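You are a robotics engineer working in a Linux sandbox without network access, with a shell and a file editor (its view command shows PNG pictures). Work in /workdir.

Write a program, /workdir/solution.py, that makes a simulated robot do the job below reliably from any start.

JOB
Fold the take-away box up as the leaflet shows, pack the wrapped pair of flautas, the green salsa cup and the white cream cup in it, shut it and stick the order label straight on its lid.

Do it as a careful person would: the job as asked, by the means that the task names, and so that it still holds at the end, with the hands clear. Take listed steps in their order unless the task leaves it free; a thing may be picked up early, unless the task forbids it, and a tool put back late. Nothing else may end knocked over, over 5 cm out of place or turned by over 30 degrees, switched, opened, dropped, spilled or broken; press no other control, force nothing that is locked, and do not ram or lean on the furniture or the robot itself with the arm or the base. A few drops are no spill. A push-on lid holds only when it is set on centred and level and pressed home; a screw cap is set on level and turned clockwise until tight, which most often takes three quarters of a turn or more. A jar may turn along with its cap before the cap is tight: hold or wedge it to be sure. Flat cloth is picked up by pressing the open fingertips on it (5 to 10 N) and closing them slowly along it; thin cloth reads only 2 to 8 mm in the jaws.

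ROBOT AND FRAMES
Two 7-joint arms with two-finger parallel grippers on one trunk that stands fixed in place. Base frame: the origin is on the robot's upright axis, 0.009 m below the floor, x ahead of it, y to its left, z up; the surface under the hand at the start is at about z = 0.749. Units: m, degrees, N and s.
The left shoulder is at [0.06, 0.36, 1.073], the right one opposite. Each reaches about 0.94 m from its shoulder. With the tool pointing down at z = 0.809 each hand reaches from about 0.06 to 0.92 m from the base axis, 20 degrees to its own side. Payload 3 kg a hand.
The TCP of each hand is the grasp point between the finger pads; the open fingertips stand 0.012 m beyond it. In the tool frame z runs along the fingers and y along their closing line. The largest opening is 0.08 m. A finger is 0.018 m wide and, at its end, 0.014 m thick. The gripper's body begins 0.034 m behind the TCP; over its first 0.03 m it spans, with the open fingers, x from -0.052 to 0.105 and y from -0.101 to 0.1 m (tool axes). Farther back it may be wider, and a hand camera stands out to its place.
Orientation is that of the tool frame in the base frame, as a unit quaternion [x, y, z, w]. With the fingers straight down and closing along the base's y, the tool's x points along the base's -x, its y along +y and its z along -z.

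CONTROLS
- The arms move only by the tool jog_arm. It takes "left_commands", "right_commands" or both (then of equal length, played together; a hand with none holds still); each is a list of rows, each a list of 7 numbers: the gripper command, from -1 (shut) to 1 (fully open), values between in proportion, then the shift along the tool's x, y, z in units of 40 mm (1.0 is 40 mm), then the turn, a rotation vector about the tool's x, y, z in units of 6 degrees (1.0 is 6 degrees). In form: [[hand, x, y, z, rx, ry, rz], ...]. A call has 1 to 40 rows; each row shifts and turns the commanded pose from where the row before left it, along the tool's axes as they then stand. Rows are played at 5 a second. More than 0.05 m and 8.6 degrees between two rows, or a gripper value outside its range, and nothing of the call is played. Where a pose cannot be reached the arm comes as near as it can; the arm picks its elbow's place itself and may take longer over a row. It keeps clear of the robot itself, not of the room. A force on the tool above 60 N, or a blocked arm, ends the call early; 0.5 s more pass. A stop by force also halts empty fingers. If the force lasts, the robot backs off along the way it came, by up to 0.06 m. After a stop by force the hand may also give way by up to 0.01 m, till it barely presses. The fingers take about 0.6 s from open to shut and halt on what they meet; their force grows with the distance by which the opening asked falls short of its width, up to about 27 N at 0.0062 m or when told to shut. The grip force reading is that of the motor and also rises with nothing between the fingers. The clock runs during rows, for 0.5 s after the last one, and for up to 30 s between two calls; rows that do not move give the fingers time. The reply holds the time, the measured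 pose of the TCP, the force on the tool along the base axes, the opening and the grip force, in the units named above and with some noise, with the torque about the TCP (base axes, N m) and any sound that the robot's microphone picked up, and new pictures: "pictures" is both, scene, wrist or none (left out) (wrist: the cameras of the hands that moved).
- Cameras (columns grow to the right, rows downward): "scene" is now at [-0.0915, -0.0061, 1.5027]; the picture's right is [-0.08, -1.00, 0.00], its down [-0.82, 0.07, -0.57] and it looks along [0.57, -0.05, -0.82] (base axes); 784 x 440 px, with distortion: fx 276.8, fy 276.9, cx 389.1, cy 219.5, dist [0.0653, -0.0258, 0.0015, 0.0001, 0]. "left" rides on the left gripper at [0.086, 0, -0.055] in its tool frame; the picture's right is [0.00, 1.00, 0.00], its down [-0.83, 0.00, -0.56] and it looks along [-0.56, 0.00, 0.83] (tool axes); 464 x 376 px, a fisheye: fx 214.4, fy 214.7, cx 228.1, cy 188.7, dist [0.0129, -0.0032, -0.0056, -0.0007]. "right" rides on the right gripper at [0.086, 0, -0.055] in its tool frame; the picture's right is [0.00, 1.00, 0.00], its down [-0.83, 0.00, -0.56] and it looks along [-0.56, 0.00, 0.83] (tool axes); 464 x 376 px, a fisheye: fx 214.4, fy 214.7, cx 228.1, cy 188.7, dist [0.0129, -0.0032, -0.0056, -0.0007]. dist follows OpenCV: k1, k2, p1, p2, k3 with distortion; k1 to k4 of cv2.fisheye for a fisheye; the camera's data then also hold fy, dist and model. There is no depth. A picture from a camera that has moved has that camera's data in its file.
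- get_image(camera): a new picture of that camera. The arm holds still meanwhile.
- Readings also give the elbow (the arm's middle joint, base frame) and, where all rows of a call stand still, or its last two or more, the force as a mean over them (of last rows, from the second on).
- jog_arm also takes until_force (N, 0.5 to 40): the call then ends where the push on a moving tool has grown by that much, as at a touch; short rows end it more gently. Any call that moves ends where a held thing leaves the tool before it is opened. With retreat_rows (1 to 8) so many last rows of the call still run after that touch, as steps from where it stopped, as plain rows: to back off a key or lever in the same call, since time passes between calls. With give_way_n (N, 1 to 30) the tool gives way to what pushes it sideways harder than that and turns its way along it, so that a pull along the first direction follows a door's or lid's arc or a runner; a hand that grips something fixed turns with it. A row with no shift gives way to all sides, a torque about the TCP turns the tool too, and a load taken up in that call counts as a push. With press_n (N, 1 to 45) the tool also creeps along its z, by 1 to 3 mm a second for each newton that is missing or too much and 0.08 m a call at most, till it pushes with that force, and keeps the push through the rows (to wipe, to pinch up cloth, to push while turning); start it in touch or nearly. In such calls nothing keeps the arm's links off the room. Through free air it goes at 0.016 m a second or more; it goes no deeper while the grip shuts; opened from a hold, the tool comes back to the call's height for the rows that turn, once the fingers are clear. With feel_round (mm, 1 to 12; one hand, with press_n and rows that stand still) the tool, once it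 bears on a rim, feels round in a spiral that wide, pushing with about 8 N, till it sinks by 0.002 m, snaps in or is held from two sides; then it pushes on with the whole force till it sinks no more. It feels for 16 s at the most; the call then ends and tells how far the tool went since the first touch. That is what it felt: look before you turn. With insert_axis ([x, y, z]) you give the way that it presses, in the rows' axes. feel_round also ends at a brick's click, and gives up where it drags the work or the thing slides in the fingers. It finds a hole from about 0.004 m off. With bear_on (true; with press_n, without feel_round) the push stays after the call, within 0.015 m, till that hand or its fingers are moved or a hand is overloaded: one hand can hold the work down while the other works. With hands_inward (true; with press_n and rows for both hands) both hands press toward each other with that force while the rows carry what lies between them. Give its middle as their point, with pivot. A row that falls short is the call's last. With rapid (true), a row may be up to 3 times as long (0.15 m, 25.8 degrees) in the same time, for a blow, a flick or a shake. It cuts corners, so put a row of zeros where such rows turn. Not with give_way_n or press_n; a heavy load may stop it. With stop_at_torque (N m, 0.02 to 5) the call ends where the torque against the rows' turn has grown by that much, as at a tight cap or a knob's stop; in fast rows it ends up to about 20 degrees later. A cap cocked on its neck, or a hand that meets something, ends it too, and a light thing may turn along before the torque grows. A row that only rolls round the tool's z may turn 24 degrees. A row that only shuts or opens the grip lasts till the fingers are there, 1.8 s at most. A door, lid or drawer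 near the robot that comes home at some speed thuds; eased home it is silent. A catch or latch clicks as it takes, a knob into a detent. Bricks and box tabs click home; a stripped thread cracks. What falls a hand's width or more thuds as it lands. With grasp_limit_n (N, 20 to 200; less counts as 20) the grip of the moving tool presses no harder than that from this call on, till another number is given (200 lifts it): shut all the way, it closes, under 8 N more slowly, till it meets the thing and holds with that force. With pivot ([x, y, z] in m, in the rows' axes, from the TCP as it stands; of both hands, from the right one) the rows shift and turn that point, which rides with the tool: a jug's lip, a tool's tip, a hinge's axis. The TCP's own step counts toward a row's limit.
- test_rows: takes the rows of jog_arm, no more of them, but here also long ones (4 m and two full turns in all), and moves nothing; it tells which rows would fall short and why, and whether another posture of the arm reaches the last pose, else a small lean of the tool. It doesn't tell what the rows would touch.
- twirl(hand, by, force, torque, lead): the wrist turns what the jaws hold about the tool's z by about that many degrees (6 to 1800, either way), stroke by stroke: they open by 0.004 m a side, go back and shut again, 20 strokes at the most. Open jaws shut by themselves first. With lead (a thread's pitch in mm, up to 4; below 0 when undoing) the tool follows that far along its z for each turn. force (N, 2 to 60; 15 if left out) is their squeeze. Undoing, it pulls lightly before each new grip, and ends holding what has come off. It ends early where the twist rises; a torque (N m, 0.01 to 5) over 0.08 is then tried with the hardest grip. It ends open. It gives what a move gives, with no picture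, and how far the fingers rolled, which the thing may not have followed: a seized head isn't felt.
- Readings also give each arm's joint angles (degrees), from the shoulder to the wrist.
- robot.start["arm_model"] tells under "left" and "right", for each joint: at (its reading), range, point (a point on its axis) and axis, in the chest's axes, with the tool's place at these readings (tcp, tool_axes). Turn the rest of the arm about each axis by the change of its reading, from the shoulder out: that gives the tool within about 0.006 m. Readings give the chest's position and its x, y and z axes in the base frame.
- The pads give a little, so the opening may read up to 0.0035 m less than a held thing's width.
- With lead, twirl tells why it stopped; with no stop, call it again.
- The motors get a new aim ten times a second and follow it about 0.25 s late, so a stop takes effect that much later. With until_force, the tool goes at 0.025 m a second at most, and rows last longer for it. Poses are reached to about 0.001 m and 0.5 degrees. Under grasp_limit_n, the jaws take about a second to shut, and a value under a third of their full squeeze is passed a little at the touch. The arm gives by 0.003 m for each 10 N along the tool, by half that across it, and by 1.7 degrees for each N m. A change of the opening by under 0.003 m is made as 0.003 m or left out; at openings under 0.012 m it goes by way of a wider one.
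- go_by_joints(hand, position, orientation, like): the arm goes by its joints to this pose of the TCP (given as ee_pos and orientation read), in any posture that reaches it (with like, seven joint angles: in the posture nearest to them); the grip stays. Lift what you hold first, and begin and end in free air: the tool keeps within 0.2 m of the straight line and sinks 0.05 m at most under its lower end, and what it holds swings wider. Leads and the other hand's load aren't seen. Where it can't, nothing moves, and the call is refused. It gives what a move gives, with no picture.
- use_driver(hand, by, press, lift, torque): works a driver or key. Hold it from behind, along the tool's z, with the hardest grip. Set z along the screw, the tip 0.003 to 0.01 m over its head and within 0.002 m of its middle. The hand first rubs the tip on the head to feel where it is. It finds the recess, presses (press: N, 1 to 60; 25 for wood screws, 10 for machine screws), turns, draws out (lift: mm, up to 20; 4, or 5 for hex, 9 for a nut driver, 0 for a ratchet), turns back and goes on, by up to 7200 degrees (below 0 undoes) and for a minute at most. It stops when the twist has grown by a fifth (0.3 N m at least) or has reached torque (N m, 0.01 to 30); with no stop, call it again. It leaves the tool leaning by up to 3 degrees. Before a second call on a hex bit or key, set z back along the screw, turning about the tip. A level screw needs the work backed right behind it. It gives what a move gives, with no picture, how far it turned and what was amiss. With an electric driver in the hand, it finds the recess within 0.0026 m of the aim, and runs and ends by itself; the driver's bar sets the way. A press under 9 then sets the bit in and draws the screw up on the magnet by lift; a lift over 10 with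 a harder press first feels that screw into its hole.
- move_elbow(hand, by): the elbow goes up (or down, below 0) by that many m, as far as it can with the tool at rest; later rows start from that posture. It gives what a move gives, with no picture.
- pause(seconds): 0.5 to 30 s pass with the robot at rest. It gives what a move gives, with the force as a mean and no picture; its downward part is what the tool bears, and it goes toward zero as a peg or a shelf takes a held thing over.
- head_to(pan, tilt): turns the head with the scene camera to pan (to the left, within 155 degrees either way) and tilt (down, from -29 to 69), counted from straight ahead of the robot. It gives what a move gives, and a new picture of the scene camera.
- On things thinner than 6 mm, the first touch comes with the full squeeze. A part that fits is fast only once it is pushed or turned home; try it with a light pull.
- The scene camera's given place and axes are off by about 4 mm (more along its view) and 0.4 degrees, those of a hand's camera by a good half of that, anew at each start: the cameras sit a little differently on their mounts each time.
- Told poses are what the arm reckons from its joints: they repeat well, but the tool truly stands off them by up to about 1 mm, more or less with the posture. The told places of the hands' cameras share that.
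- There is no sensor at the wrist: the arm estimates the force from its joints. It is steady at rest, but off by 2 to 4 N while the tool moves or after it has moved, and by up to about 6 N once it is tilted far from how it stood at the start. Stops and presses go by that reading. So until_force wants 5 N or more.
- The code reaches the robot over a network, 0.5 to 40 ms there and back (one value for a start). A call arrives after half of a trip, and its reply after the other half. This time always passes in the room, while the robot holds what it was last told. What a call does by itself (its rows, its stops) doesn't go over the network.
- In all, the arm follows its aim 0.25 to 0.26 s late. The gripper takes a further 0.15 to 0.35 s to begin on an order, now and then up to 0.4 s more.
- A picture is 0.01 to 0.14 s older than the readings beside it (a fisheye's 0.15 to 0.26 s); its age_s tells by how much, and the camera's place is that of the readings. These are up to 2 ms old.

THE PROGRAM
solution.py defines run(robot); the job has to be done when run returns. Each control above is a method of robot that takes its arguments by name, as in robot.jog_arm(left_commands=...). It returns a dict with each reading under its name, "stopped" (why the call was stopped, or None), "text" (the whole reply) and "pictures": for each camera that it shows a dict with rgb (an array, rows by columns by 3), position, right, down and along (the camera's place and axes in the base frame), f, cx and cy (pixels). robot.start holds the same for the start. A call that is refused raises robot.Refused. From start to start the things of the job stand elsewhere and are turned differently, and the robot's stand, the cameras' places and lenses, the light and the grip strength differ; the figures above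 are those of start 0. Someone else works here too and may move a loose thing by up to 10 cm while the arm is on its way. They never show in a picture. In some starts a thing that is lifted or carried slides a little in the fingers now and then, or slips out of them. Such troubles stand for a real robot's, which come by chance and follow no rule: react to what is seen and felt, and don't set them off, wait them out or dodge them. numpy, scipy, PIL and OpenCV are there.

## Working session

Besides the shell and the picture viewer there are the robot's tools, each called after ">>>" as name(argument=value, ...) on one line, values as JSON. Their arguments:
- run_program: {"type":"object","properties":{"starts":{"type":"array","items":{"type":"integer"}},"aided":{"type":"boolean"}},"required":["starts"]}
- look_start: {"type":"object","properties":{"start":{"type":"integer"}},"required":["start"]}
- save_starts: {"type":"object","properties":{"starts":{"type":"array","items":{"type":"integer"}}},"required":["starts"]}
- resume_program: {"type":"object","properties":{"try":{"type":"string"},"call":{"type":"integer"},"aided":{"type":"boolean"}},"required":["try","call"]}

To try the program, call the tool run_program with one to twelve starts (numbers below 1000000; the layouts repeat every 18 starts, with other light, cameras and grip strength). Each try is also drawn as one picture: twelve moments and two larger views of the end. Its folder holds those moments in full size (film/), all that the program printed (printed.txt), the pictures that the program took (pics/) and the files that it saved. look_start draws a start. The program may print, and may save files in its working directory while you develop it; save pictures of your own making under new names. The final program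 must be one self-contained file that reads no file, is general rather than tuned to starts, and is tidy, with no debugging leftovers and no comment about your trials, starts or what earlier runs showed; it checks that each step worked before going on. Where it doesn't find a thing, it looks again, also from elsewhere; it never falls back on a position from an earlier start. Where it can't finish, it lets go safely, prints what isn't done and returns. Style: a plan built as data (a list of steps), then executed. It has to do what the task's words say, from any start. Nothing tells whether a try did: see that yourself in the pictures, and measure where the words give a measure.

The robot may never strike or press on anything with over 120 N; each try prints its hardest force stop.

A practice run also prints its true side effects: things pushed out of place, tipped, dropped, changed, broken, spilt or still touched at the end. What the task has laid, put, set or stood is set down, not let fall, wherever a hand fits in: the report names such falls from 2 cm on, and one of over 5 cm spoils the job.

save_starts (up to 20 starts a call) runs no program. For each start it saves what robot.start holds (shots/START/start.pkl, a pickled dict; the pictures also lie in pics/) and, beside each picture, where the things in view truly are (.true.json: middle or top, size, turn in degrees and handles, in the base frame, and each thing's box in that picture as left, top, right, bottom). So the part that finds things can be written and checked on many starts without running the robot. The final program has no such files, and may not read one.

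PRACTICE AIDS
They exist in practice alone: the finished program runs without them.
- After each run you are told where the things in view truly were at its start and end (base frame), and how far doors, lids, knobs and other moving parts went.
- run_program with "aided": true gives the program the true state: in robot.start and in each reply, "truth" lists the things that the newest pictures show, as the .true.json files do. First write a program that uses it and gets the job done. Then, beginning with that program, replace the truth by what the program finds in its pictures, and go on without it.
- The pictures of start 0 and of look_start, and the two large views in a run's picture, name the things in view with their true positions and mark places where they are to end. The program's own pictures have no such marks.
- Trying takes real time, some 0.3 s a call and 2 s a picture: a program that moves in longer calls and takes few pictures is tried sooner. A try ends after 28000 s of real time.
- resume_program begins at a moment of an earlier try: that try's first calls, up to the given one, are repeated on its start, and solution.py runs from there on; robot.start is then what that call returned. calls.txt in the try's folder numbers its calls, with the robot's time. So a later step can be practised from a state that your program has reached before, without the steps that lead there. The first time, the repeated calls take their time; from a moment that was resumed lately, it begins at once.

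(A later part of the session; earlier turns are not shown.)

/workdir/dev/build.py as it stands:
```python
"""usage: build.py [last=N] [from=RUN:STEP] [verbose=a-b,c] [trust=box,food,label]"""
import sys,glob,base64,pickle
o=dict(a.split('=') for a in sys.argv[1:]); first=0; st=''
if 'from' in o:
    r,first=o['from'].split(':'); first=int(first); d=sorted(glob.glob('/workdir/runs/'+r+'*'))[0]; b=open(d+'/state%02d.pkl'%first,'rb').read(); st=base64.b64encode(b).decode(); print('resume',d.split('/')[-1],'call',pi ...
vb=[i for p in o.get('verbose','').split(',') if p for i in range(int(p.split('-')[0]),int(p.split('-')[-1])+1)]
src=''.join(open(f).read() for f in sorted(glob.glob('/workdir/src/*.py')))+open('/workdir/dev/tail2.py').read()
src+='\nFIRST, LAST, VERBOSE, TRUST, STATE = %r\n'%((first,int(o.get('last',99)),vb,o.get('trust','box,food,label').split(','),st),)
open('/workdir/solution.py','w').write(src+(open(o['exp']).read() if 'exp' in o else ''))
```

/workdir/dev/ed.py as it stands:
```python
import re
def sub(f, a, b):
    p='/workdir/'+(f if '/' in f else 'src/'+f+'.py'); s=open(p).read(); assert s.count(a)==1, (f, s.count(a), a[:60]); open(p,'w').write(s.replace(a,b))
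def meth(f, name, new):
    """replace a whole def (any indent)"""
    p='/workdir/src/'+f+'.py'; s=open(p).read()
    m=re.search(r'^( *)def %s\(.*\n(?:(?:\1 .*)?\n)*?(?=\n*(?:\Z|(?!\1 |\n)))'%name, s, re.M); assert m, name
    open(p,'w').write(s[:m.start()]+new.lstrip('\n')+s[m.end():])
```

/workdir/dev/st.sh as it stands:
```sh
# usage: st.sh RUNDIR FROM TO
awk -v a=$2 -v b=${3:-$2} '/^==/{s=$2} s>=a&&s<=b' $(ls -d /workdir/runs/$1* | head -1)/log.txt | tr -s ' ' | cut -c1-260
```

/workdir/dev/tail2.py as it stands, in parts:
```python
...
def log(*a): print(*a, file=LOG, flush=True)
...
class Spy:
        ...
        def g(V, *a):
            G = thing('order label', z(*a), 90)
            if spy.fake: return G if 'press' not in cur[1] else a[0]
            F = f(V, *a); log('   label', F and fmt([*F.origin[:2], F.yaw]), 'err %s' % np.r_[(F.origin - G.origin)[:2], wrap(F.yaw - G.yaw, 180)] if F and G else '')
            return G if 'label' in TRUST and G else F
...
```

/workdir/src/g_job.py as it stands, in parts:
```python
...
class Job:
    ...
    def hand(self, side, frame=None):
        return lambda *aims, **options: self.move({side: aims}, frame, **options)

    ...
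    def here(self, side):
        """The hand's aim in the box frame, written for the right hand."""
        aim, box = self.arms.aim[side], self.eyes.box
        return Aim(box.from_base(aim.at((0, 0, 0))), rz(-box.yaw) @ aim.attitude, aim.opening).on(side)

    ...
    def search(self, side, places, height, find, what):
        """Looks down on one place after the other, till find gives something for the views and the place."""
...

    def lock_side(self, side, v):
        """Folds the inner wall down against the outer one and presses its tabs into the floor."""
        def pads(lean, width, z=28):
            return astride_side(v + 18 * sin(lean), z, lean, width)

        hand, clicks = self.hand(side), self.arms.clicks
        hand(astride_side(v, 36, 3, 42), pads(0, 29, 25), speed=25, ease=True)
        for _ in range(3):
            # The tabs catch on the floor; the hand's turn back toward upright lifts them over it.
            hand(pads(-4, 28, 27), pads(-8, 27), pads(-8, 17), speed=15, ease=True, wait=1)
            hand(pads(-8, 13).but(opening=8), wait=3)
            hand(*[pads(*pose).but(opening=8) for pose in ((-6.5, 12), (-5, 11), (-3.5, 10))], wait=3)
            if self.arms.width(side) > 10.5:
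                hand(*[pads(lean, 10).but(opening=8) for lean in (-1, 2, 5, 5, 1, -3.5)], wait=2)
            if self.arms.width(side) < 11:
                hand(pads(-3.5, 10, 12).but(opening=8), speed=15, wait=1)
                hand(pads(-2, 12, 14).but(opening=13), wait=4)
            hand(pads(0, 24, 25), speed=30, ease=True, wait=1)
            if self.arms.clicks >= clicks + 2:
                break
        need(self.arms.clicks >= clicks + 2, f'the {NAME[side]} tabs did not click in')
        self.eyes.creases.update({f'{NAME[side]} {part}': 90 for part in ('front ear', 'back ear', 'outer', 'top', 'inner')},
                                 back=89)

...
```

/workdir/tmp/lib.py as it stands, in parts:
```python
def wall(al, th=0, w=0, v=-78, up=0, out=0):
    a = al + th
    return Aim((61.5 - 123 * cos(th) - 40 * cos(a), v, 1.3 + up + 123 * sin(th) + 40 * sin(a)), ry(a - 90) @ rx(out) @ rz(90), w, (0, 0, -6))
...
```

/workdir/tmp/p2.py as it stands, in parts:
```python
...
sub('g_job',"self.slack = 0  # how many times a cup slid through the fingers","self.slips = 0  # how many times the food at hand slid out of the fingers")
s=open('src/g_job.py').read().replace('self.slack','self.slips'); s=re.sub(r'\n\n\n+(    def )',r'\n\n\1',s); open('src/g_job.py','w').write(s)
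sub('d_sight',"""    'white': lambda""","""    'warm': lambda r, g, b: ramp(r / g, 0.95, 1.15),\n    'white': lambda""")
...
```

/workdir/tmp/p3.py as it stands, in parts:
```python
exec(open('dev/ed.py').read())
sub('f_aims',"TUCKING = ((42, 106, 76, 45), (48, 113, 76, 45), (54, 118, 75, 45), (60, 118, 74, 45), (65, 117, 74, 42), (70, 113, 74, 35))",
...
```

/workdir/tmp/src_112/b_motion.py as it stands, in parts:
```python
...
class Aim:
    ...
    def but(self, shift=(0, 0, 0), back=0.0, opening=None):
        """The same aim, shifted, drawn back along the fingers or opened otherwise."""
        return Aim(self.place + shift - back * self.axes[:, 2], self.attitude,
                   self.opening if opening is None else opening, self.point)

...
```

```bash
cd /workdir; sh dev/st.sh 116_start26 8 | cut -c1-230; sh dev/st.sh 116_start20 13 | cut -c1-230; sh dev/st.sh 116_start24 8 | cut -c1-230; grep -c TROUBLE runs/116_*/log.txt | tr '\n' ' '
```

```text
== 8 lock the right side @92
 t159 R[-9 -94 25] d[1 -3 2] w27.6 g6 F[1 -9 10] 
 t161 R[-9 -96 28] w18.9 g19 F[0 -6 2] 
 t163 R[-9 -96 28] d[0 -3 1] w10.9 g32 F[1 -8 5] 
 t164 R[-9 -95 28] d[1 -2 0] w9.6 g24 F[1 -7 3] 
 t166 R[-9 -95 12] d[1 -1 12] w9.9 g26 F[-7 -16 36] heard: click, click 
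 t167 R[-9 -94 14] d[1 -2 6] w13.0 stopped in row 2 (right hand): the force on the tool passed its limit at 60 N (the readings are from after the stop); the commanded pose is now the measured one 
TROUBLE stopped in row 2 (right hand): the force on the tool passed its limit at 60 N (the readings are from after the stop); the commanded pose is now the measured one
 look 9 left right box[-0 4 2] y1 t0 BW=89 tab[90.8 1.9]
GAVE UP
== 13 lock the left side @136
 t230 L[-9 100 25] d[-0 -1 2] w28.6 
 t232 L[-9 103 28] d[-0 -2 3] w19.9 g31 
 t234 L[-9 103 28] d[1 -2 4] w16.2 g42 
 t235 L[-9 101 28] d[0 -0 2] w9.5 g20 
 t237 L[-9 101 12] d[1 -1 16] w9.7 g22 F[-6 9 31] heard: click, click 
 t238 L[-9 101 14] d[-0 -0 6] w12.8 F[-1 1 13] stopped in row 3 (left hand): the force on the tool passed its limit at 60 N (the readings are from after the stop); the commanded pose is now the measured one 
TROUBLE stopped in row 3 (left hand): the force on the tool passed its limit at 60 N (the readings are from after the stop); the commanded pose is now the measured one
 look 11 left right box[-2 -1 1] y-0 t0 BW=89 LIW=88 LWT=92 tab[91.0 1.6]
GAVE UP
== 8 lock the right side @93
 t161 R[-9 -94 25] d[1 -2 4] w29.3 g3 F[1 -8 11] 
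 t164 R[-9 -96 28] d[1 0 2] w21.2 g31 
 t165 R[-9 -96 28] d[0 -0 2] w16.8 g36 F[1 -3 6] 
 t167 R[-9 -95 28] d[-0 -2 1] w9.6 g24 F[1 -6 6] 
 t169 R[-9 -95 12] d[0 -2 14] w9.9 g26 F[-8 -14 44] heard: click, click 
 t170 R[-9 -94 14] d[-1 -3 5] w13.0 F[-4 -8 18] stopped in row 3 (right hand): the force on the tool passed its limit at 92 N (the readings are from after the stop); the commanded pose is now the measured one 
TROUBLE stopped in row 3 (right hand): the force on the tool passed its limit at 92 N (the readings are from after the stop); the commanded pose is now the measured one
 look 9 left right box[1 4 2] y0 t0 BW=90 RIW=86 RWT=93 tab[90.8 1.5]
GAVE UP
runs/116_start18/log.txt:0 runs/116_start19/log.txt:0 runs/116_start20/log.txt:1 runs/116_start21/log.txt:0 runs/116_start22/log.txt:0 runs/116_start23/log.txt:0 runs/116_start24/log.txt:1 runs/116_start25/log.txt:0 runs/116_start26/log.txt:1 runs/116_start27/log.txt:0 runs/116_start28/log.txt:0 runs/116_start31/log.txt:0 
```

```bash
cd /workdir && python - <<'E'
import glob,re
rows=[]
for f in sorted(glob.glob('runs/08[5-8]_*/log.txt')+glob.glob('runs/095_*/log.txt')+glob.glob('runs/11[26]_*/log.txt')):
    t=open(f).read()
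    for st in ('8 lock','13 lock'):
        m=re.search(r'== %s.*?\n(.*?)(\n==|\Z)'%st,t,re.S)
        if not m: continue
        L=m.group(1).split('\n'); o=[]
        for l in L:
            k=re.search(r'[RL]\[\S+ \S+ (12|14)\]( d\[\S+ \S+ (\S+)\])? w(\S+)( g(\d+))?( F\[\S+ \S+ (\S+)\])?',l)
            if k: o.append('%d/%s%s%s'%(int(k[1])+int(k[3] or 0),k[8],'c'*l.count('click'),'STOP' if 'stopped' in l else ''))
            elif 'click' in l: o.append('c?')
        rows.append(f[5:8]+'_'+f.split('start')[1].split('/')[0]+st[0].replace('8','R').replace('1','L')+' '+'>'.join(o))
print(' | '.join(r[4:] for r in rows))
E
```

```text
0R 20/30cc>19/20 | 0L 21/24cc>20/17 | 1R 22/32>22/24>21/31cc>19/20 | 1L 21/22cc>20/13 | 3R 21/25cc>20/17 | 3L 21/24cc>20/14 | 4R 21/25cc>19/18 | 4L 23/31cc>19/17 | 5R 25/38>20/19cc | 5L 26/35cc>19/14 | 6R 22/29cc>20/20 | 6L 23/30cc>19/14 | 7R 22/29cc>20/18 | 7L 24/23cc>20/10 | 1R 21/30cc>19/19 | 1L 22/21cc>20/11 | 10R 21/23cc>20/13 | 10L 21/23cc>19/15 | 11R 21/26cc>19/15 | 11L 21/26cc>20/16 | 12R 21/23cc>20/14 | 12L 21/20cc>19/13 | 13R 21/26cc>19/16 | 13L 21/24cc>20/18 | 14R 26/36cc>20/16 | 14L 26/34cc>20/14 | 8R 21/26cc>20/17 | 8L 21/20cc>20/12 | 9R 21/26cc>20/16 | 9L 21/23cc>19/16 | 1R 21/30cc>19/18 | 1L 21/17cc>20/12 | 10R 21/24cc>20/15 | 10L 21/22cc>19/14 | 15R 20/26cc>19/16 | 15L 21/20cc>20/12 | 16R 21/27cc>19/17 | 16L 22/23cc>20/12 | 17R 20/26cc>19/16 | 17L 21/23cc>20/17 | 2R 20/27cc>19/15 | 2L 21/18cc>21/12 | 5R 25/38cc>20/21 | 8R 21/24cc>19/15 | 8L 23/24cc>20/13 | 54R 21/26cc>20/15 | 54L 21/23cc>19/17 | 55R 21/28cc>19/17 | 55L 24/26cc>20/13 | 56R 22/27cc>20/19 | 56L 25/25cc>19/12 | 57R 22/28>19/18cc | 57L 23/28>20/14cc | 58R 21/26cc>20/20 | 58L 20/22cc>19/14 | 59R c?>22/26>20/17 | 59L 22/25cc>20/14 | 60R 23/31>20/16cc | 60L 22/30cc>20/18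 | 61R 21/25cc>19/12 | 61L 22/23cc>20/14 | 62R 21/27cc>19/15 | 62L 24/28cc>20/16 | 63R 22/30>20/21cc | 63L 21/24cc>20/15 | 64R 21/24cc>19/17 | 64L 21/21cc>20/15 | 26R 24/36cc>20/18 | 26L 24/30cc>19/13 | 30R 21/24cc>20/17 | 30L 23/28cc>20/15 | 31R 23/30>21/21cc | 31L 23/33cc>20/19 | 32R 23/32cc>20/17 | 32L 24/30cc>19/14 | 33R 21/30cc>20/21 | 33L 21/20cc>19/13 | 34R 21/25>20/17cc | 34L c?>21/23>20/14 | 35R 20/24cc>20/16 | 35L 21/22cc>20/14 | 54R 21/25cc>19/14 | 54L 21/28cc>19/20 | 55R 21/29cc>19/18 | 55L 21/19cc>20/12 | 57R 21/31cc>20/19 | 57L 21/27>20/17cc | 63R 21/30>20/19cc | 63L 22/29>22/24>21/26>19/16cc | 65R 23/29cc>20/16 | 65L 21/26cc>19/16 | 18R 26/42cc>19/25 | 18L 25/33cc>20/16 | 19R 21/29cc>20/16 | 19L 21/19cc>20/13 | 20R 27/44cc>20/16 | 20L 28/31cc>20/13STOP | 21R 22/28cc>20/16 | 21L 25/32cc>19/14 | 22R 23/25cc>20/14 | 22L 24/30cc>19/16 | 23R 21/25cc>20/15 | 23L 21/22cc>20/14 | 24R 26/44cc>19/18STOP | 25R 21/28cc>20/20 | 25L 24/26cc>20/12 | 26R 24/36cc>20/NoneSTOP | 27R 21/32cc>20/22 | 27L 21/24cc>19/15 | 28R 20/20cc>19/13 | 28L 21/19cc>20/13 | 31R 23/33cc>20/19 | 31L 22/28cc>20/16
```

```bash
cd /workdir && python - <<'E'
exec(open('dev/ed.py').read())
sub('g_job','''                hand(pads(-2, 12, 14).but(opening=13), wait=4)
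''','''                # Most of the push is taken off before the fingers open, or the hand would drop onto the wall.
                eased = self.here(side).place[2] - 3
                hand(pads(-3.5, 10, eased).but(opening=8), speed=30)
                hand(pads(-2, 12, eased).but(opening=13), wait=3)
                hand(pads(-2, 12, 14).but(opening=13), speed=12, wait=1)
''')
E
grep -n -A4 "^def astride_side" src/f_aims.py; python dev/build.py trust= last=14
```

```text
63:def astride_side(v, z, lean, opening=46, u=-9):
64-    """The outer finger's pad, with the jaws across the side wall."""
65-    return Aim((u, v, z), rx(lean), opening, (0, -opening / 2, 0))
66-
67-
```

>>> run_program(starts=[20,24,57,63,60,34], aided=true)

```text
start 20: the program ran to its end; ended at 167 s after 103 calls; force stops 1, the hardest at 78 N; side effects: order box front is still touched; order box right side is still touched; picture: runs/117_start20/film.png
truly, at the start (base frame, m): take-away box middle [0.484, -0.249, 0.751], turned -120.0 degrees; wrapped pair of flautas middle [0.453, 0.158, 0.77], turned 64.0 degrees; take-away box inside top [0.487, -0.251, 0.753], turned -120.0 degrees; green salsa cup middle [0.526, 0.074, 0.769], turned 64.0 degrees; white cream cup middle [0.563, 0.151, 0.769], turned 64.0 degrees; order label middle [0.526, -0.589, 0.825], turned -68.0 degrees; pink prep board middle [0.506, 0.132, 0.754], turned 64.0 degrees; take-away box left inner wall middle [0.585, -0.077, 0.751], turned to 0.0 degrees (shut 90.0, open 0.0); take-away box left front ear middle [0.467, -0.097, 0.751], turned to -0.0 degrees (shut 90.0, open 0.0); take-away box left wall top middle [0.568, -0.107, 0.751], turned to 0.0 degrees (shut 90.0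, open 0.0); take-away box right outer wall middle [0.418, -0.361, 0.751], turned to 0.0 degrees (shut 90.0, open 0.0); take-away box back wall middle [0.564, -0.296, 0.751], turned to -0.0 degrees (shut 90.0, open 0.0); take-away box right back ear middle [0.501, -0.401, 0.751], turned to 0.0 degrees (shut 90.0, open 0.0); take-away box left outer wall middle [0.55, -0.137, 0.751], turned to 0.0 degrees (shut 90.0, open 0.0); take-away box right wall top middle [0.4, -0.391, 0.751], turned to 0.0 degrees (shut 90.0, open 0.0); take-away box front wall middle [0.404, -0.202, 0.751], turned to 0.0 degrees (shut 90.0, open 0.0)
truly, at the end (base frame, m): take-away box middle [0.452, -0.202, 0.751], turned -90.0 degrees; wrapped pair of flautas middle [0.453, 0.158, 0.77], turned 64.0 degrees; take-away box inside top [0.456, -0.202, 0.753], turned -90.0 degrees; green salsa cup middle [0.526, 0.074, 0.769], turned 64.0 degrees; white cream cup middle [0.563, 0.151, 0.769], turned 64.0 degrees; order label middle [0.526, -0.589, 0.825], turned -68.0 degrees; take-away box right inner wall middle [0.452, -0.293, 0.783], turned to 86.3 degrees (shut 90.0, open 0.0); take-away box right outer wall middle [0.452, -0.3, 0.783], turned to 89.6 degrees (shut 90.0, open 0.0); take-away box right wall top middle [0.452, -0.297, 0.814], turned to 93.0 degrees (shut 90.0, open 0.0); take-away box right back ear middle [0.486, -0.297, 0.782], turned to 89.5 degrees (shut 90.0, open 0.0); take-away box left front ear middle [0.39, -0.08, 0.782], turned to 0.0 degrees (shut 90.0, open 0.0); take-away box front wall middle [0.39, -0.202, 0.783], turned to 89.7 degrees (shut 90.0, open 0.0); take-away box left outer wall middle [0.451, -0.072, 0.752], turned to 0.7 degrees (shut 90.0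, open 0.0); take-away box left wall top middle [0.451, -0.037, 0.752], turned to 1.2 degrees (shut 90.0, open 0.0); take-away box back wall middle [0.513, -0.201, 0.783], turned to 89.8 degrees (shut 90.0, open 0.0); take-away box right lid wing middle [0.514, -0.312, 0.875], turned to 0.2 degrees (shut 90.0, open 0.0)
truly, parts that move: take-away box left inner wall turns from 90 (shut) to 0 (open) degrees: 0 at the start, 0 to 4.2 on the way, 1.3 at the end; take-away box left front ear turns from 90 (shut) to 0 (open) degrees: -0 at the start, -0 to -0 on the way, 0 at the end; take-away box left wall top turns from 90 (shut) to 0 (open) degrees: 0 at the start, 0 to 5.1 on the way, 1.2 at the end; take-away box right outer wall turns from 90 (shut) to 0 (open) degrees: 0 at the start, -0.2 to 90.9 on the way, 89.6 at the end; take-away box back wall turns from 90 (shut) to 0 (open) degrees: -0 at the start, -0 to 134.5 on the way, 89.8 at the end; take-away box right back ear turns from 90 (shut) to 0 (open) degrees: 0 at the start, 0 to 130.7 on the way, 89.5 at the end; take-away box left outer wall turns from 90 (shut) to 0 (open) degrees: 0 at the start, -0.8 to 2.1 on the way, 0.7 at the end; take-away box right wall top turns from 90 (shut) to 0 (open) degrees: 0 at the start, 0 to 99 on the way, 93 at the end
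Trying to lock the right side: stopped in row 3 (right hand): the force on the tool passed its limit at 78 N (the readings are from after the stop); the commanded pose is now the measured one

start 24: the program ran to its end; ended at 167 s after 102 calls; force stops 1, the hardest at 65 N; side effects: order box front is still touched; picture: runs/117_start24/film.png
truly, at the start (base frame, m): take-away box middle [0.438, -0.119, 0.732], turned -45.0 degrees; wrapped pair of flautas middle [0.424, 0.421, 0.753], turned -25.0 degrees; take-away box inside top [0.44, -0.116, 0.734], turned -45.0 degrees; green salsa cup middle [0.351, 0.355, 0.752], turned -25.0 degrees; white cream cup middle [0.421, 0.323, 0.752], turned -25.0 degrees; order label middle [0.381, -0.426, 0.806], turned -105.0 degrees; take-away box right back ear middle [0.589, -0.139, 0.732], turned to 0.0 degrees (shut 90.0, open 0.0); take-away box right lid wing middle [0.646, -0.064, 0.732], turned to 0.0 degrees (shut 90.0, open 0.0); take-away box right wall top middle [0.555, -0.234, 0.732], turned to 0.0 degrees (shut 90.0, open 0.0); take-away box right outer wall middle [0.53, -0.21, 0.732], turned to 0.0 degrees (shut 90.0, open 0.0); take-away box right inner wall middle [0.58, -0.258, 0.732], turned to 0.0 degrees (shut 90.0, open 0.0); box leaflet middle [0.855, -0.06, 0.864], turned -82.0 degrees; take-away box back wall middle [0.503, -0.052, 0.732], turned to -0.0 degrees (shut 90.0, open 0.0); take-away box lid middle [0.567, 0.013, 0.732], turned to 0.0 degrees (shut 90.0, open 0.0); pink prep board middle [0.402, 0.374, 0.735], turned -25.0 degrees; striped tortilla cloth middle [0.652, 0.457, 0.749], its own corners [[0.755, 0.413, 0.735], [0.709, 0.497, 0.738],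 [0.602, 0.433, 0.739], [0.689, 0.45, 0.753]], 19% lying open
truly, at the end (base frame, m): take-away box middle [0.438, -0.015, 0.733], turned -90.0 degrees; wrapped pair of flautas middle [0.424, 0.421, 0.753], turned -25.0 degrees; take-away box inside top [0.442, -0.015, 0.734], turned -90.0 degrees; green salsa cup middle [0.351, 0.355, 0.752], turned -25.0 degrees; white cream cup middle [0.421, 0.323, 0.752], turned -25.0 degrees; order label middle [0.381, -0.426, 0.806], turned -105.0 degrees; take-away box right inner wall middle [0.438, -0.106, 0.764], turned to 86.3 degrees (shut 90.0, open 0.0); take-away box right outer wall middle [0.438, -0.113, 0.764], turned to 89.6 degrees (shut 90.0, open 0.0); take-away box right wall top middle [0.438, -0.11, 0.795], turned to 93.0 degrees (shut 90.0, open 0.0); take-away box left front ear middle [0.378, 0.108, 0.763], turned to 0.1 degrees (shut 90.0, open 0.0); take-away box right back ear middle [0.472, -0.11, 0.763], turned to 89.5 degrees (shut 90.0, open 0.0); take-away box front wall middle [0.377, -0.014, 0.764], turned to 89.9 degrees (shut 90.0, open 0.0); take-away box left outer wall middle [0.439, 0.115, 0.733], turned to 0.4 degrees (shut 90.0, open 0.0); take-away box left wall top middle [0.439, 0.15, 0.733], turned to 1.2 degrees (shut 90.0, open 0.0); take-away box back wall middle [0.5, -0.015, 0.764], turned to 89.5 degrees (shut 90.0, open 0.0); take-away box right lid wing middle [0.501, -0.126, 0.856], turned to -0.6 degrees (shut 90.0, open 0.0)
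truly, parts that move: take-away box right back ear turns from 90 (shut) to 0 (open) degrees: 0 at the start, 0 to 132.7 on the way, 89.5 at the end; take-away box right lid wing turns from 90 (shut) to 0 (open) degrees: 0 at the start, -0.6 to 0.1 on the way, -0.6 at the end; take-away box right wall top turns from 90 (shut) to 0 (open) degrees: 0 at the start, 0 to 99.3 on the way, 93 at the end; take-away box right outer wall turns from 90 (shut) to 0 (open) degrees: 0 at the start, -0.1 to 91 on the way, 89.6 at the end; take-away box right inner wall turns from 90 (shut) to 0 (open) degrees: 0 at the start, 0 to 111.2 on the way, 86.3 at the end; take-away box back wall turns from 90 (shut) to 0 (open) degrees: -0 at the start, -0 to 134.3 on the way, 89.5 at the end; take-away box lid turns from 90 (shut) to 0 (open) degrees: 0 at the start, 0 to 3.4 on the way, 0.5 at the end; take-away box right front ear turns from 90 (shut) to 0 (open) degrees: -0 at the start, -0 to 140.1 on the way, 89.5 at the end
Trying to lock the right side: stopped in row 3 (right hand): the force on the tool passed its limit at 65 N (the readings are from after the stop); the commanded pose is now the measured one

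start 57: the program ran to its end; ended at 254 s after 149 calls; force stops 0; side effects: none; picture: runs/117_start57/film.png
truly, at the start (base frame, m): take-away box middle [0.405, -0.004, 0.738], turned -112.0 degrees; wrapped pair of flautas middle [0.313, 0.335, 0.758], turned 85.0 degrees; take-away box inside top [0.408, -0.006, 0.74], turned -112.0 degrees; green salsa cup middle [0.408, 0.286, 0.757], turned 85.0 degrees; white cream cup middle [0.415, 0.367, 0.757], turned 85.0 degrees; order label middle [0.51, -0.446, 0.812], turned -47.0 degrees; take-away box right lid wing middle [0.535, -0.176, 0.738], turned to 0.0 degrees (shut 90.0, open 0.0); take-away box lid middle [0.576, -0.073, 0.738], turned to -0.0 degrees (shut 90.0, open 0.0); take-away box tuck flap middle [0.657, -0.106, 0.738], turned to -0.0 degrees (shut 90.0, open 0.0); take-away box right back ear middle [0.444, -0.152, 0.738], turned to 0.0 degrees (shut 90.0, open 0.0); take-away box back wall middle [0.491, -0.039, 0.738], turned to -0.0 degrees (shut 90.0, open 0.0); take-away box left lid wing middle [0.618, 0.029, 0.738], turned to 0.0 degrees (shut 90.0, open 0.0); striped tortilla cloth middle [0.578, 0.501, 0.755], its own corners [[0.688, 0.477, 0.741], [0.628, 0.551, 0.743], [0.534, 0.468, 0.744], [0.616, 0.501, 0.759]], 19% lying open; pink prep board middle [0.37, 0.33, 0.741], turned 85.0 degrees; take-away box right outer wall middle [0.356, -0.125, 0.738], turned to 0.0 degrees (shut 90.0, open 0.0); label feeder middle [0.529, -0.428, 0.774], turned -47.0 degrees
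truly, at the end (base frame, m): take-away box middle [0.45, -0.051, 0.738], turned -90.0 degrees; wrapped pair of flautas middle [0.313, 0.335, 0.758], turned 85.0 degrees; take-away box inside top [0.454, -0.051, 0.74], turned -90.0 degrees; green salsa cup middle [0.408, 0.286, 0.757], turned 85.0 degrees; white cream cup middle [0.415, 0.367, 0.757], turned 85.0 degrees; order label middle [0.51, -0.446, 0.812], turned -47.0 degrees; take-away box left lid wing middle [0.516, 0.059, 0.862], turned to -1.4 degrees (shut 90.0, open 0.0); take-away box right lid wing middle [0.517, -0.161, 0.862], turned to -0.2 degrees (shut 90.0, open 0.0); take-away box right wall top middle [0.451, -0.146, 0.801], turned to 87.8 degrees (shut 90.0, open 0.0); take-away box left wall top middle [0.45, 0.044, 0.801], turned to 93.1 degrees (shut 90.0, open 0.0); take-away box left outer wall middle [0.45, 0.047, 0.77], turned to 89.6 degrees (shut 90.0, open 0.0); take-away box right outer wall middle [0.451, -0.15, 0.77], turned to 89.6 degrees (shut 90.0, open 0.0); take-away box left front ear middle [0.415, 0.044, 0.769], turned to 89.5 degrees (shut 90.0, open 0.0); take-away box right inner wall middle [0.451, -0.143, 0.77], turned to 91.5 degrees (shut 90.0, open 0.0); take-away box left inner wall middle [0.45, 0.04, 0.77], turned to 86.3 degrees (shut 90.0, open 0.0); take-away box left back ear middle [0.485, 0.044, 0.769], turned to 89.5 degrees (shut 90.0, open 0.0)
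truly, parts that move: take-away box right lid wing turns from 90 (shut) to 0 (open) degrees: 0 at the start, -0.2 to 0.1 on the way, -0.2 at the end; take-away box lid turns from 90 (shut) to 0 (open) degrees: -0 at the start, -1.2 to 3.7 on the way, -0.7 at the end; take-away box tuck flap turns from 90 (shut) to 0 (open) degrees: -0 at the start, -0 to 1.4 on the way, -0 at the end; take-away box right back ear turns from 90 (shut) to 0 (open) degrees: 0 at the start, 0 to 131.3 on the way, 89.5 at the end; take-away box back wall turns from 90 (shut) to 0 (open) degrees: -0 at the start, -0 to 134.1 on the way, 88.4 at the end; take-away box left lid wing turns from 90 (shut) to 0 (open) degrees: 0 at the start, -4 to 0.4 on the way, -1.4 at the end; take-away box right outer wall turns from 90 (shut) to 0 (open) degrees: 0 at the start, 0 to 91 on the way, 89.6 at the end; take-away box left inner wall turns from 90 (shut) to 0 (open) degrees: 0 at the start, -1.3 to 110.4 on the way, 86.3 at the end

start 63: the program ran to its end; ended at 267 s after 158 calls; force stops 0; side effects: none; picture: runs/117_start63/film.png
truly, at the start (base frame, m): take-away box middle [0.531, 0.013, 0.749], turned -56.0 degrees; wrapped pair of flautas middle [0.447, 0.337, 0.768], turned 107.0 degrees; take-away box inside top [0.534, 0.015, 0.75], turned -56.0 degrees; green salsa cup middle [0.552, 0.327, 0.767], turned 107.0 degrees; white cream cup middle [0.53, 0.402, 0.767], turned 107.0 degrees; order label middle [0.5, -0.428, 0.822], turned -59.0 degrees; take-away box right inner wall middle [0.641, -0.153, 0.749], turned to 0.0 degrees (shut 90.0, open 0.0); take-away box right wall top middle [0.622, -0.124, 0.749], turned to 0.0 degrees (shut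 90.0, open 0.0); take-away box right outer wall middle [0.603, -0.095, 0.749], turned to 0.0 degrees (shut 90.0, open 0.0); take-away box right front ear middle [0.522, -0.139, 0.749], turned to -0.0 degrees (shut 90.0, open 0.0); pink prep board middle [0.501, 0.353, 0.751], turned 107.0 degrees; take-away box left lid wing middle [0.624, 0.208, 0.749], turned to 0.0 degrees (shut 90.0, open 0.0); take-away box right back ear middle [0.675, -0.038, 0.749], turned to 0.0 degrees (shut 90.0, open 0.0); box leaflet middle [0.896, -0.093, 0.88], turned -101.0 degrees; take-away box left back ear middle [0.54, 0.166, 0.749], turned to 0.0 degrees (shut 90.0, open 0.0); label feeder middle [0.523, -0.415, 0.785], turned -59.0 degrees
truly, at the end (base frame, m): take-away box middle [0.447, -0.045, 0.749], turned -90.0 degrees; wrapped pair of flautas middle [0.447, 0.337, 0.768], turned 107.0 degrees; take-away box inside top [0.451, -0.045, 0.75], turned -90.0 degrees; green salsa cup middle [0.552, 0.327, 0.767], turned 107.0 degrees; white cream cup middle [0.53, 0.402, 0.767], turned 107.0 degrees; order label middle [0.5, -0.428, 0.822], turned -59.0 degrees; take-away box left lid wing middle [0.514, 0.065, 0.873], turned to -1.4 degrees (shut 90.0, open 0.0); take-away box right lid wing middle [0.512, -0.156, 0.873], turned to 0.1 degrees (shut 90.0, open 0.0); take-away box left wall top middle [0.448, 0.051, 0.812], turned to 93.0 degrees (shut 90.0, open 0.0); take-away box right wall top middle [0.447, -0.14, 0.812], turned to 84.6 degrees (shut 90.0, open 0.0); take-away box left outer wall middle [0.448, 0.054, 0.781], turned to 89.6 degrees (shut 90.0, open 0.0); take-away box right outer wall middle [0.447, -0.143, 0.781], turned to 89.6 degrees (shut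 90.0, open 0.0); take-away box left front ear middle [0.413, 0.051, 0.78], turned to 89.5 degrees (shut 90.0, open 0.0); take-away box left inner wall middle [0.448, 0.047, 0.78], turned to 86.3 degrees (shut 90.0, open 0.0); take-away box right inner wall middle [0.447, -0.136, 0.781], turned to 94.7 degrees (shut 90.0, open 0.0); take-away box left back ear middle [0.483, 0.05, 0.78], turned to 89.5 degrees (shut 90.0, open 0.0)
truly, parts that move: take-away box right inner wall turns from 90 (shut) to 0 (open) degrees: 0 at the start, 0 to 110.4 on the way, 94.7 at the end; take-away box right wall top turns from 90 (shut) to 0 (open) degrees: 0 at the start, 0 to 99 on the way, 84.6 at the end; take-away box right outer wall turns from 90 (shut) to 0 (open) degrees: 0 at the start, 0 to 90.9 on the way, 89.6 at the end; take-away box right front ear turns from 90 (shut) to 0 (open) degrees: -0 at the start, -0 to 138 on the way, 89.5 at the end; take-away box left lid wing turns from 90 (shut) to 0 (open) degrees: 0 at the start, -4 to 0.2 on the way, -1.4 at the end; take-away box right back ear turns from 90 (shut) to 0 (open) degrees: 0 at the start, 0 to 129.6 on the way, 89.5 at the end; take-away box left back ear turns from 90 (shut) to 0 (open) degrees: 0 at the start, 0 to 136.6 on the way, 89.5 at the end; take-away box left inner wall turns from 90 (shut) to 0 (open) degrees: 0 at the start, 0 to 110.5 on the way, 86.3 at the end

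start 60: the program ran to its end; ended at 257 s after 150 calls; force stops 0; side effects: none; picture: runs/117_start60/film.png
truly, at the start (base frame, m): take-away box middle [0.438, -0.119, 0.732], turned -45.0 degrees; wrapped pair of flautas middle [0.424, 0.421, 0.753], turned -25.0 degrees; take-away box inside top [0.44, -0.116, 0.734], turned -45.0 degrees; green salsa cup middle [0.351, 0.355, 0.752], turned -25.0 degrees; white cream cup middle [0.421, 0.323, 0.752], turned -25.0 degrees; order label middle [0.381, -0.426, 0.806], turned -105.0 degrees; take-away box right back ear middle [0.589, -0.139, 0.732], turned to 0.0 degrees (shut 90.0, open 0.0); take-away box right inner wall middle [0.58, -0.258, 0.732], turned to 0.0 degrees (shut 90.0, open 0.0); take-away box right wall top middle [0.555, -0.234, 0.732], turned to 0.0 degrees (shut 90.0, open 0.0); take-away box right lid wing middle [0.646, -0.064, 0.732], turned to 0.0 degrees (shut 90.0, open 0.0); take-away box right outer wall middle [0.53, -0.21, 0.732], turned to 0.0 degrees (shut 90.0, open 0.0); box leaflet middle [0.855, -0.06, 0.864], turned -82.0 degrees; striped tortilla cloth middle [0.652, 0.457, 0.749], its own corners [[0.755, 0.413, 0.735], [0.709, 0.497, 0.738], [0.602, 0.433, 0.739], [0.689, 0.45, 0.753]], 19% lying open; pink prep board middle [0.402, 0.374, 0.735], turned -25.0 degrees; take-away box back wall middle [0.503, -0.052, 0.732], turned to -0.0 degrees (shut 90.0, open 0.0); take-away box right front ear middle [0.461, -0.27, 0.732], turned to -0.0 degrees (shut 90.0, open 0.0)
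truly, at the end (base frame, m): take-away box middle [0.439, -0.036, 0.732], turned -90.0 degrees; wrapped pair of flautas middle [0.424, 0.421, 0.753], turned -25.0 degrees; take-away box inside top [0.443, -0.036, 0.734], turned -90.0 degrees; green salsa cup middle [0.351, 0.355, 0.752], turned -25.0 degrees; white cream cup middle [0.421, 0.323, 0.752], turned -25.0 degrees; order label middle [0.381, -0.426, 0.806], turned -105.0 degrees; take-away box right lid wing middle [0.504, -0.146, 0.856], turned to -0.7 degrees (shut 90.0, open 0.0); take-away box left lid wing middle [0.506, 0.074, 0.856], turned to -1.4 degrees (shut 90.0, open 0.0); take-away box right wall top middle [0.438, -0.131, 0.795], turned to 90.9 degrees (shut 90.0, open 0.0); take-away box left wall top middle [0.439, 0.06, 0.795], turned to 93.1 degrees (shut 90.0, open 0.0); take-away box right outer wall middle [0.438, -0.134, 0.764], turned to 89.6 degrees (shut 90.0, open 0.0); take-away box left outer wall middle [0.439, 0.063, 0.764], turned to 89.6 degrees (shut 90.0, open 0.0); take-away box left front ear middle [0.405, 0.06, 0.763], turned to 89.5 degrees (shut 90.0, open 0.0); take-away box right inner wall middle [0.439, -0.127, 0.764], turned to 88.5 degrees (shut 90.0, open 0.0); take-away box left inner wall middle [0.439, 0.056, 0.764], turned to 86.3 degrees (shut 90.0, open 0.0); take-away box left back ear middle [0.474, 0.059, 0.763], turned to 89.5 degrees (shut 90.0, open 0.0)
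truly, parts that move: take-away box right back ear turns from 90 (shut) to 0 (open) degrees: 0 at the start, 0 to 127.6 on the way, 89.5 at the end; take-away box right inner wall turns from 90 (shut) to 0 (open) degrees: 0 at the start, 0 to 110.6 on the way, 88.5 at the end; take-away box right wall top turns from 90 (shut) to 0 (open) degrees: 0 at the start, 0 to 99.3 on the way, 90.9 at the end; take-away box right lid wing turns from 90 (shut) to 0 (open) degrees: 0 at the start, -0.7 to 0.2 on the way, -0.7 at the end; take-away box right outer wall turns from 90 (shut) to 0 (open) degrees: 0 at the start, -0.2 to 91 on the way, 89.6 at the end; take-away box back wall turns from 90 (shut) to 0 (open) degrees: -0 at the start, -0 to 134.2 on the way, 88.5 at the end; take-away box right front ear turns from 90 (shut) to 0 (open) degrees: -0 at the start, -0 to 141.9 on the way, 89.5 at the end; take-away box front wall turns from 90 (shut) to 0 (open) degrees: 0 at the start, -13.2 to 89.8 on the way, 88.6 at the end

start 34: the program ran to its end; ended at 167 s after 103 calls; force stops 1, the hardest at 73 N; side effects: order box front is still touched; order box right side is still touched; order box right roll is still touched; picture: runs/117_start34/film.png
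truly, at the start (base frame, m): take-away box middle [0.429, -0.102, 0.738], turned -96.0 degrees; wrapped pair of flautas middle [0.469, 0.309, 0.757], turned -12.0 degrees; take-away box inside top [0.433, -0.103, 0.739], turned -96.0 degrees; green salsa cup middle [0.41, 0.23, 0.758], turned -12.0 degrees; white cream cup middle [0.49, 0.213, 0.758], turned -12.0 degrees; order label middle [0.426, -0.557, 0.811], turned -72.0 degrees; striped tortilla cloth middle [0.695, 0.37, 0.754], its own corners [[0.8, 0.332, 0.74], [0.75, 0.413, 0.743], [0.646, 0.344, 0.744], [0.732, 0.366, 0.759]], 19% lying open; pink prep board middle [0.458, 0.258, 0.74], turned -12.0 degrees; take-away box right back ear middle [0.507, -0.234, 0.738], turned to 0.0 degrees (shut 90.0, open 0.0); take-away box right outer wall middle [0.415, -0.232, 0.738], turned to 0.0 degrees (shut 90.0, open 0.0); take-away box right wall top middle [0.412, -0.266, 0.738], turned to 0.0 degrees (shut 90.0, open 0.0); take-away box right lid wing middle [0.602, -0.232, 0.738], turned to 0.0 degrees (shut 90.0, open 0.0); take-away box right inner wall middle [0.408, -0.3, 0.738], turned to 0.0 degrees (shut 90.0, open 0.0); take-away box back wall middle [0.522, -0.112, 0.738], turned to -0.0 degrees (shut 90.0, open 0.0); take-away box lid middle [0.613, -0.122, 0.738], turned to -0.0 degrees (shut 90.0, open 0.0); take-away box right front ear middle [0.325, -0.214, 0.738], turned to -0.0 degrees (shut 90.0, open 0.0)
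truly, at the end (base frame, m): take-away box middle [0.455, -0.093, 0.738], turned -89.0 degrees; wrapped pair of flautas middle [0.469, 0.309, 0.757], turned -12.0 degrees; take-away box inside top [0.459, -0.093, 0.739], turned -89.0 degrees; green salsa cup middle [0.41, 0.23, 0.758], turned -12.0 degrees; white cream cup middle [0.49, 0.213, 0.758], turned -12.0 degrees; order label middle [0.426, -0.557, 0.811], turned -72.0 degrees; take-away box right inner wall middle [0.457, -0.184, 0.77], turned to 86.2 degrees (shut 90.0, open 0.0); take-away box right outer wall middle [0.457, -0.191, 0.77], turned to 90.0 degrees (shut 90.0, open 0.0); take-away box right wall top middle [0.457, -0.188, 0.801], turned to 93.1 degrees (shut 90.0, open 0.0); take-away box left front ear middle [0.39, 0.028, 0.768], turned to 0.0 degrees (shut 90.0, open 0.0); take-away box right back ear middle [0.491, -0.187, 0.768], turned to 89.6 degrees (shut 90.0, open 0.0); take-away box front wall middle [0.393, -0.094, 0.769], turned to 89.4 degrees (shut 90.0, open 0.0); take-away box left outer wall middle [0.452, 0.037, 0.738], turned to 0.5 degrees (shut 90.0, open 0.0); take-away box left wall top middle [0.451, 0.072, 0.739], turned to 1.2 degrees (shut 90.0, open 0.0); take-away box back wall middle [0.517, -0.092, 0.77], turned to 89.7 degrees (shut 90.0, open 0.0); take-away box right lid wing middle [0.52, -0.202, 0.862], turned to -0.1 degrees (shut 90.0, open 0.0)
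truly, parts that move: take-away box right back ear turns from 90 (shut) to 0 (open) degrees: 0 at the start, 0 to 131.5 on the way, 89.6 at the end; take-away box right outer wall turns from 90 (shut) to 0 (open) degrees: 0 at the start, 0 to 90.8 on the way, 90 at the end; take-away box right wall top turns from 90 (shut) to 0 (open) degrees: 0 at the start, 0 to 99.3 on the way, 93.1 at the end; take-away box right lid wing turns from 90 (shut) to 0 (open) degrees: 0 at the start, -0.1 to 0.2 on the way, -0.1 at the end; take-away box right inner wall turns from 90 (shut) to 0 (open) degrees: 0 at the start, 0 to 112 on the way, 86.2 at the end; take-away box back wall turns from 90 (shut) to 0 (open) degrees: -0 at the start, -0 to 135 on the way, 89.7 at the end; take-away box lid turns from 90 (shut) to 0 (open) degrees: -0 at the start, -0 to 4.2 on the way, 0.5 at the end; take-away box right front ear turns from 90 (shut) to 0 (open) degrees: -0 at the start, -0 to 141.9 on the way, 89.6 at the end
Trying to lock the right side: stopped in row 3 (right hand): the force on the tool passed its limit at 73 N (the readings are from after the stop); the commanded pose is now the measured one
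```

```bash
cd /workdir && ls && ls tries 2>/dev/null | tail -12; cat dev/st.sh; sh dev/st.sh 117_start20 8
```

```text
dev
pics
runs
shots
solution.py
src
start0
tmp
# usage: st.sh RUNDIR FROM TO
awk -v a=$2 -v b=${3:-$2} '/^==/{s=$2} s>=a&&s<=b' $(ls -d /workdir/runs/$1* | head -1)/log.txt | tr -s ' ' | cut -c1-260
== 8 lock the right side @92
 t157 R[-9 -94 25] d[1 -2 1] w29.1 g2 F[-1 -4 8] 
 t159 R[-9 -96 28] d[0 -1 2] w21.1 g39 
 t160 R[-9 -96 28] d[0 -0 2] w18.0 g52 
 t163 R[-9 -95 28] d[0 -2 0] w9.7 g16 F[-1 -7 2] 
 t164 R[-9 -95 12] d[2 -2 10] w9.9 g20 F[-3 -10 29] heard: click, click 
 t165 R[-9 -95 9] d[2 -2 12] w9.9 g19 F[-7 -10 38] 
 t166 R[-9 -94 9] d[2 -3 11] w12.9 F[-4 -9 31] stopped in row 3 (right hand): the force on the tool passed its limit at 78 N (the readings are from after the stop); the commanded pose is now the measured one 
TROUBLE stopped in row 3 (right hand): the force on the tool passed its limit at 78 N (the readings are from after the stop); the commanded pose is now the measured one
 look 9 left right box[0 3 1] y0 t0 BW=90 RIW=86 RWT=93 tab[90.8 1.5]
GAVE UP
```

```bash
cd /workdir && python - <<'E'
import re
s=open('src/g_job.py').read()
i=s.index('    def lock_side')
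j=s.index('\n    def ',i+10)
print(s[i:j])
E
wc -l src/*.py
```

```text
    def lock_side(self, side, v):
        """Folds the inner wall down against the outer one and presses its tabs into the floor."""
        def pads(lean, width, z=28):
            return astride_side(v + 18 * sin(lean), z, lean, width)

        hand, clicks = self.hand(side), self.arms.clicks
        hand(astride_side(v, 36, 3, 42), pads(0, 29, 25), speed=25, ease=True)
        for _ in range(3):
            # The tabs catch on the floor; the hand's turn back toward upright lifts them over it.
            hand(pads(-4, 28, 27), pads(-8, 27), pads(-8, 17), speed=15, ease=True, wait=1)
            hand(pads(-8, 13).but(opening=8), wait=3)
            hand(*[pads(*pose).but(opening=8) for pose in ((-6.5, 12), (-5, 11), (-3.5, 10))], wait=3)
            if self.arms.width(side) > 10.5:
                hand(*[pads(lean, 10).but(opening=8) for lean in (-1, 2, 5, 5, 1, -3.5)], wait=2)
            if self.arms.width(side) < 11:
                hand(pads(-3.5, 10, 12).but(opening=8), speed=15, wait=1)
                # Most of the push is taken off before the fingers open, or the hand would drop onto the wall.
                eased = self.here(side).place[2] - 3
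                hand(pads(-3.5, 10, eased).but(opening=8), speed=30)
                hand(pads(-2, 12, eased).but(opening=13), wait=3)
                hand(pads(-2, 12, 14).but(opening=13), speed=12, wait=1)
            hand(pads(0, 24, 25), speed=30, ease=True, wait=1)
            if self.arms.clicks >= clicks + 2:
                break
        need(self.arms.clicks >= clicks + 2, f'the {NAME[side]} tabs did not click in')
        self.eyes.creases.update({f'{NAME[side]} {part}': 90 for part in ('front ear', 'back ear', 'outer', 'top', 'inner')},
                                 back=89)

   14 src/a_head.py
  238 src/b_motion.py
   52 src/c_box.py
  227 src/d_sight.py
  167 src/e_find.py
  136 src/f_aims.py
  679 src/g_job.py
   74 src/h_plan.py
 1587 total
```

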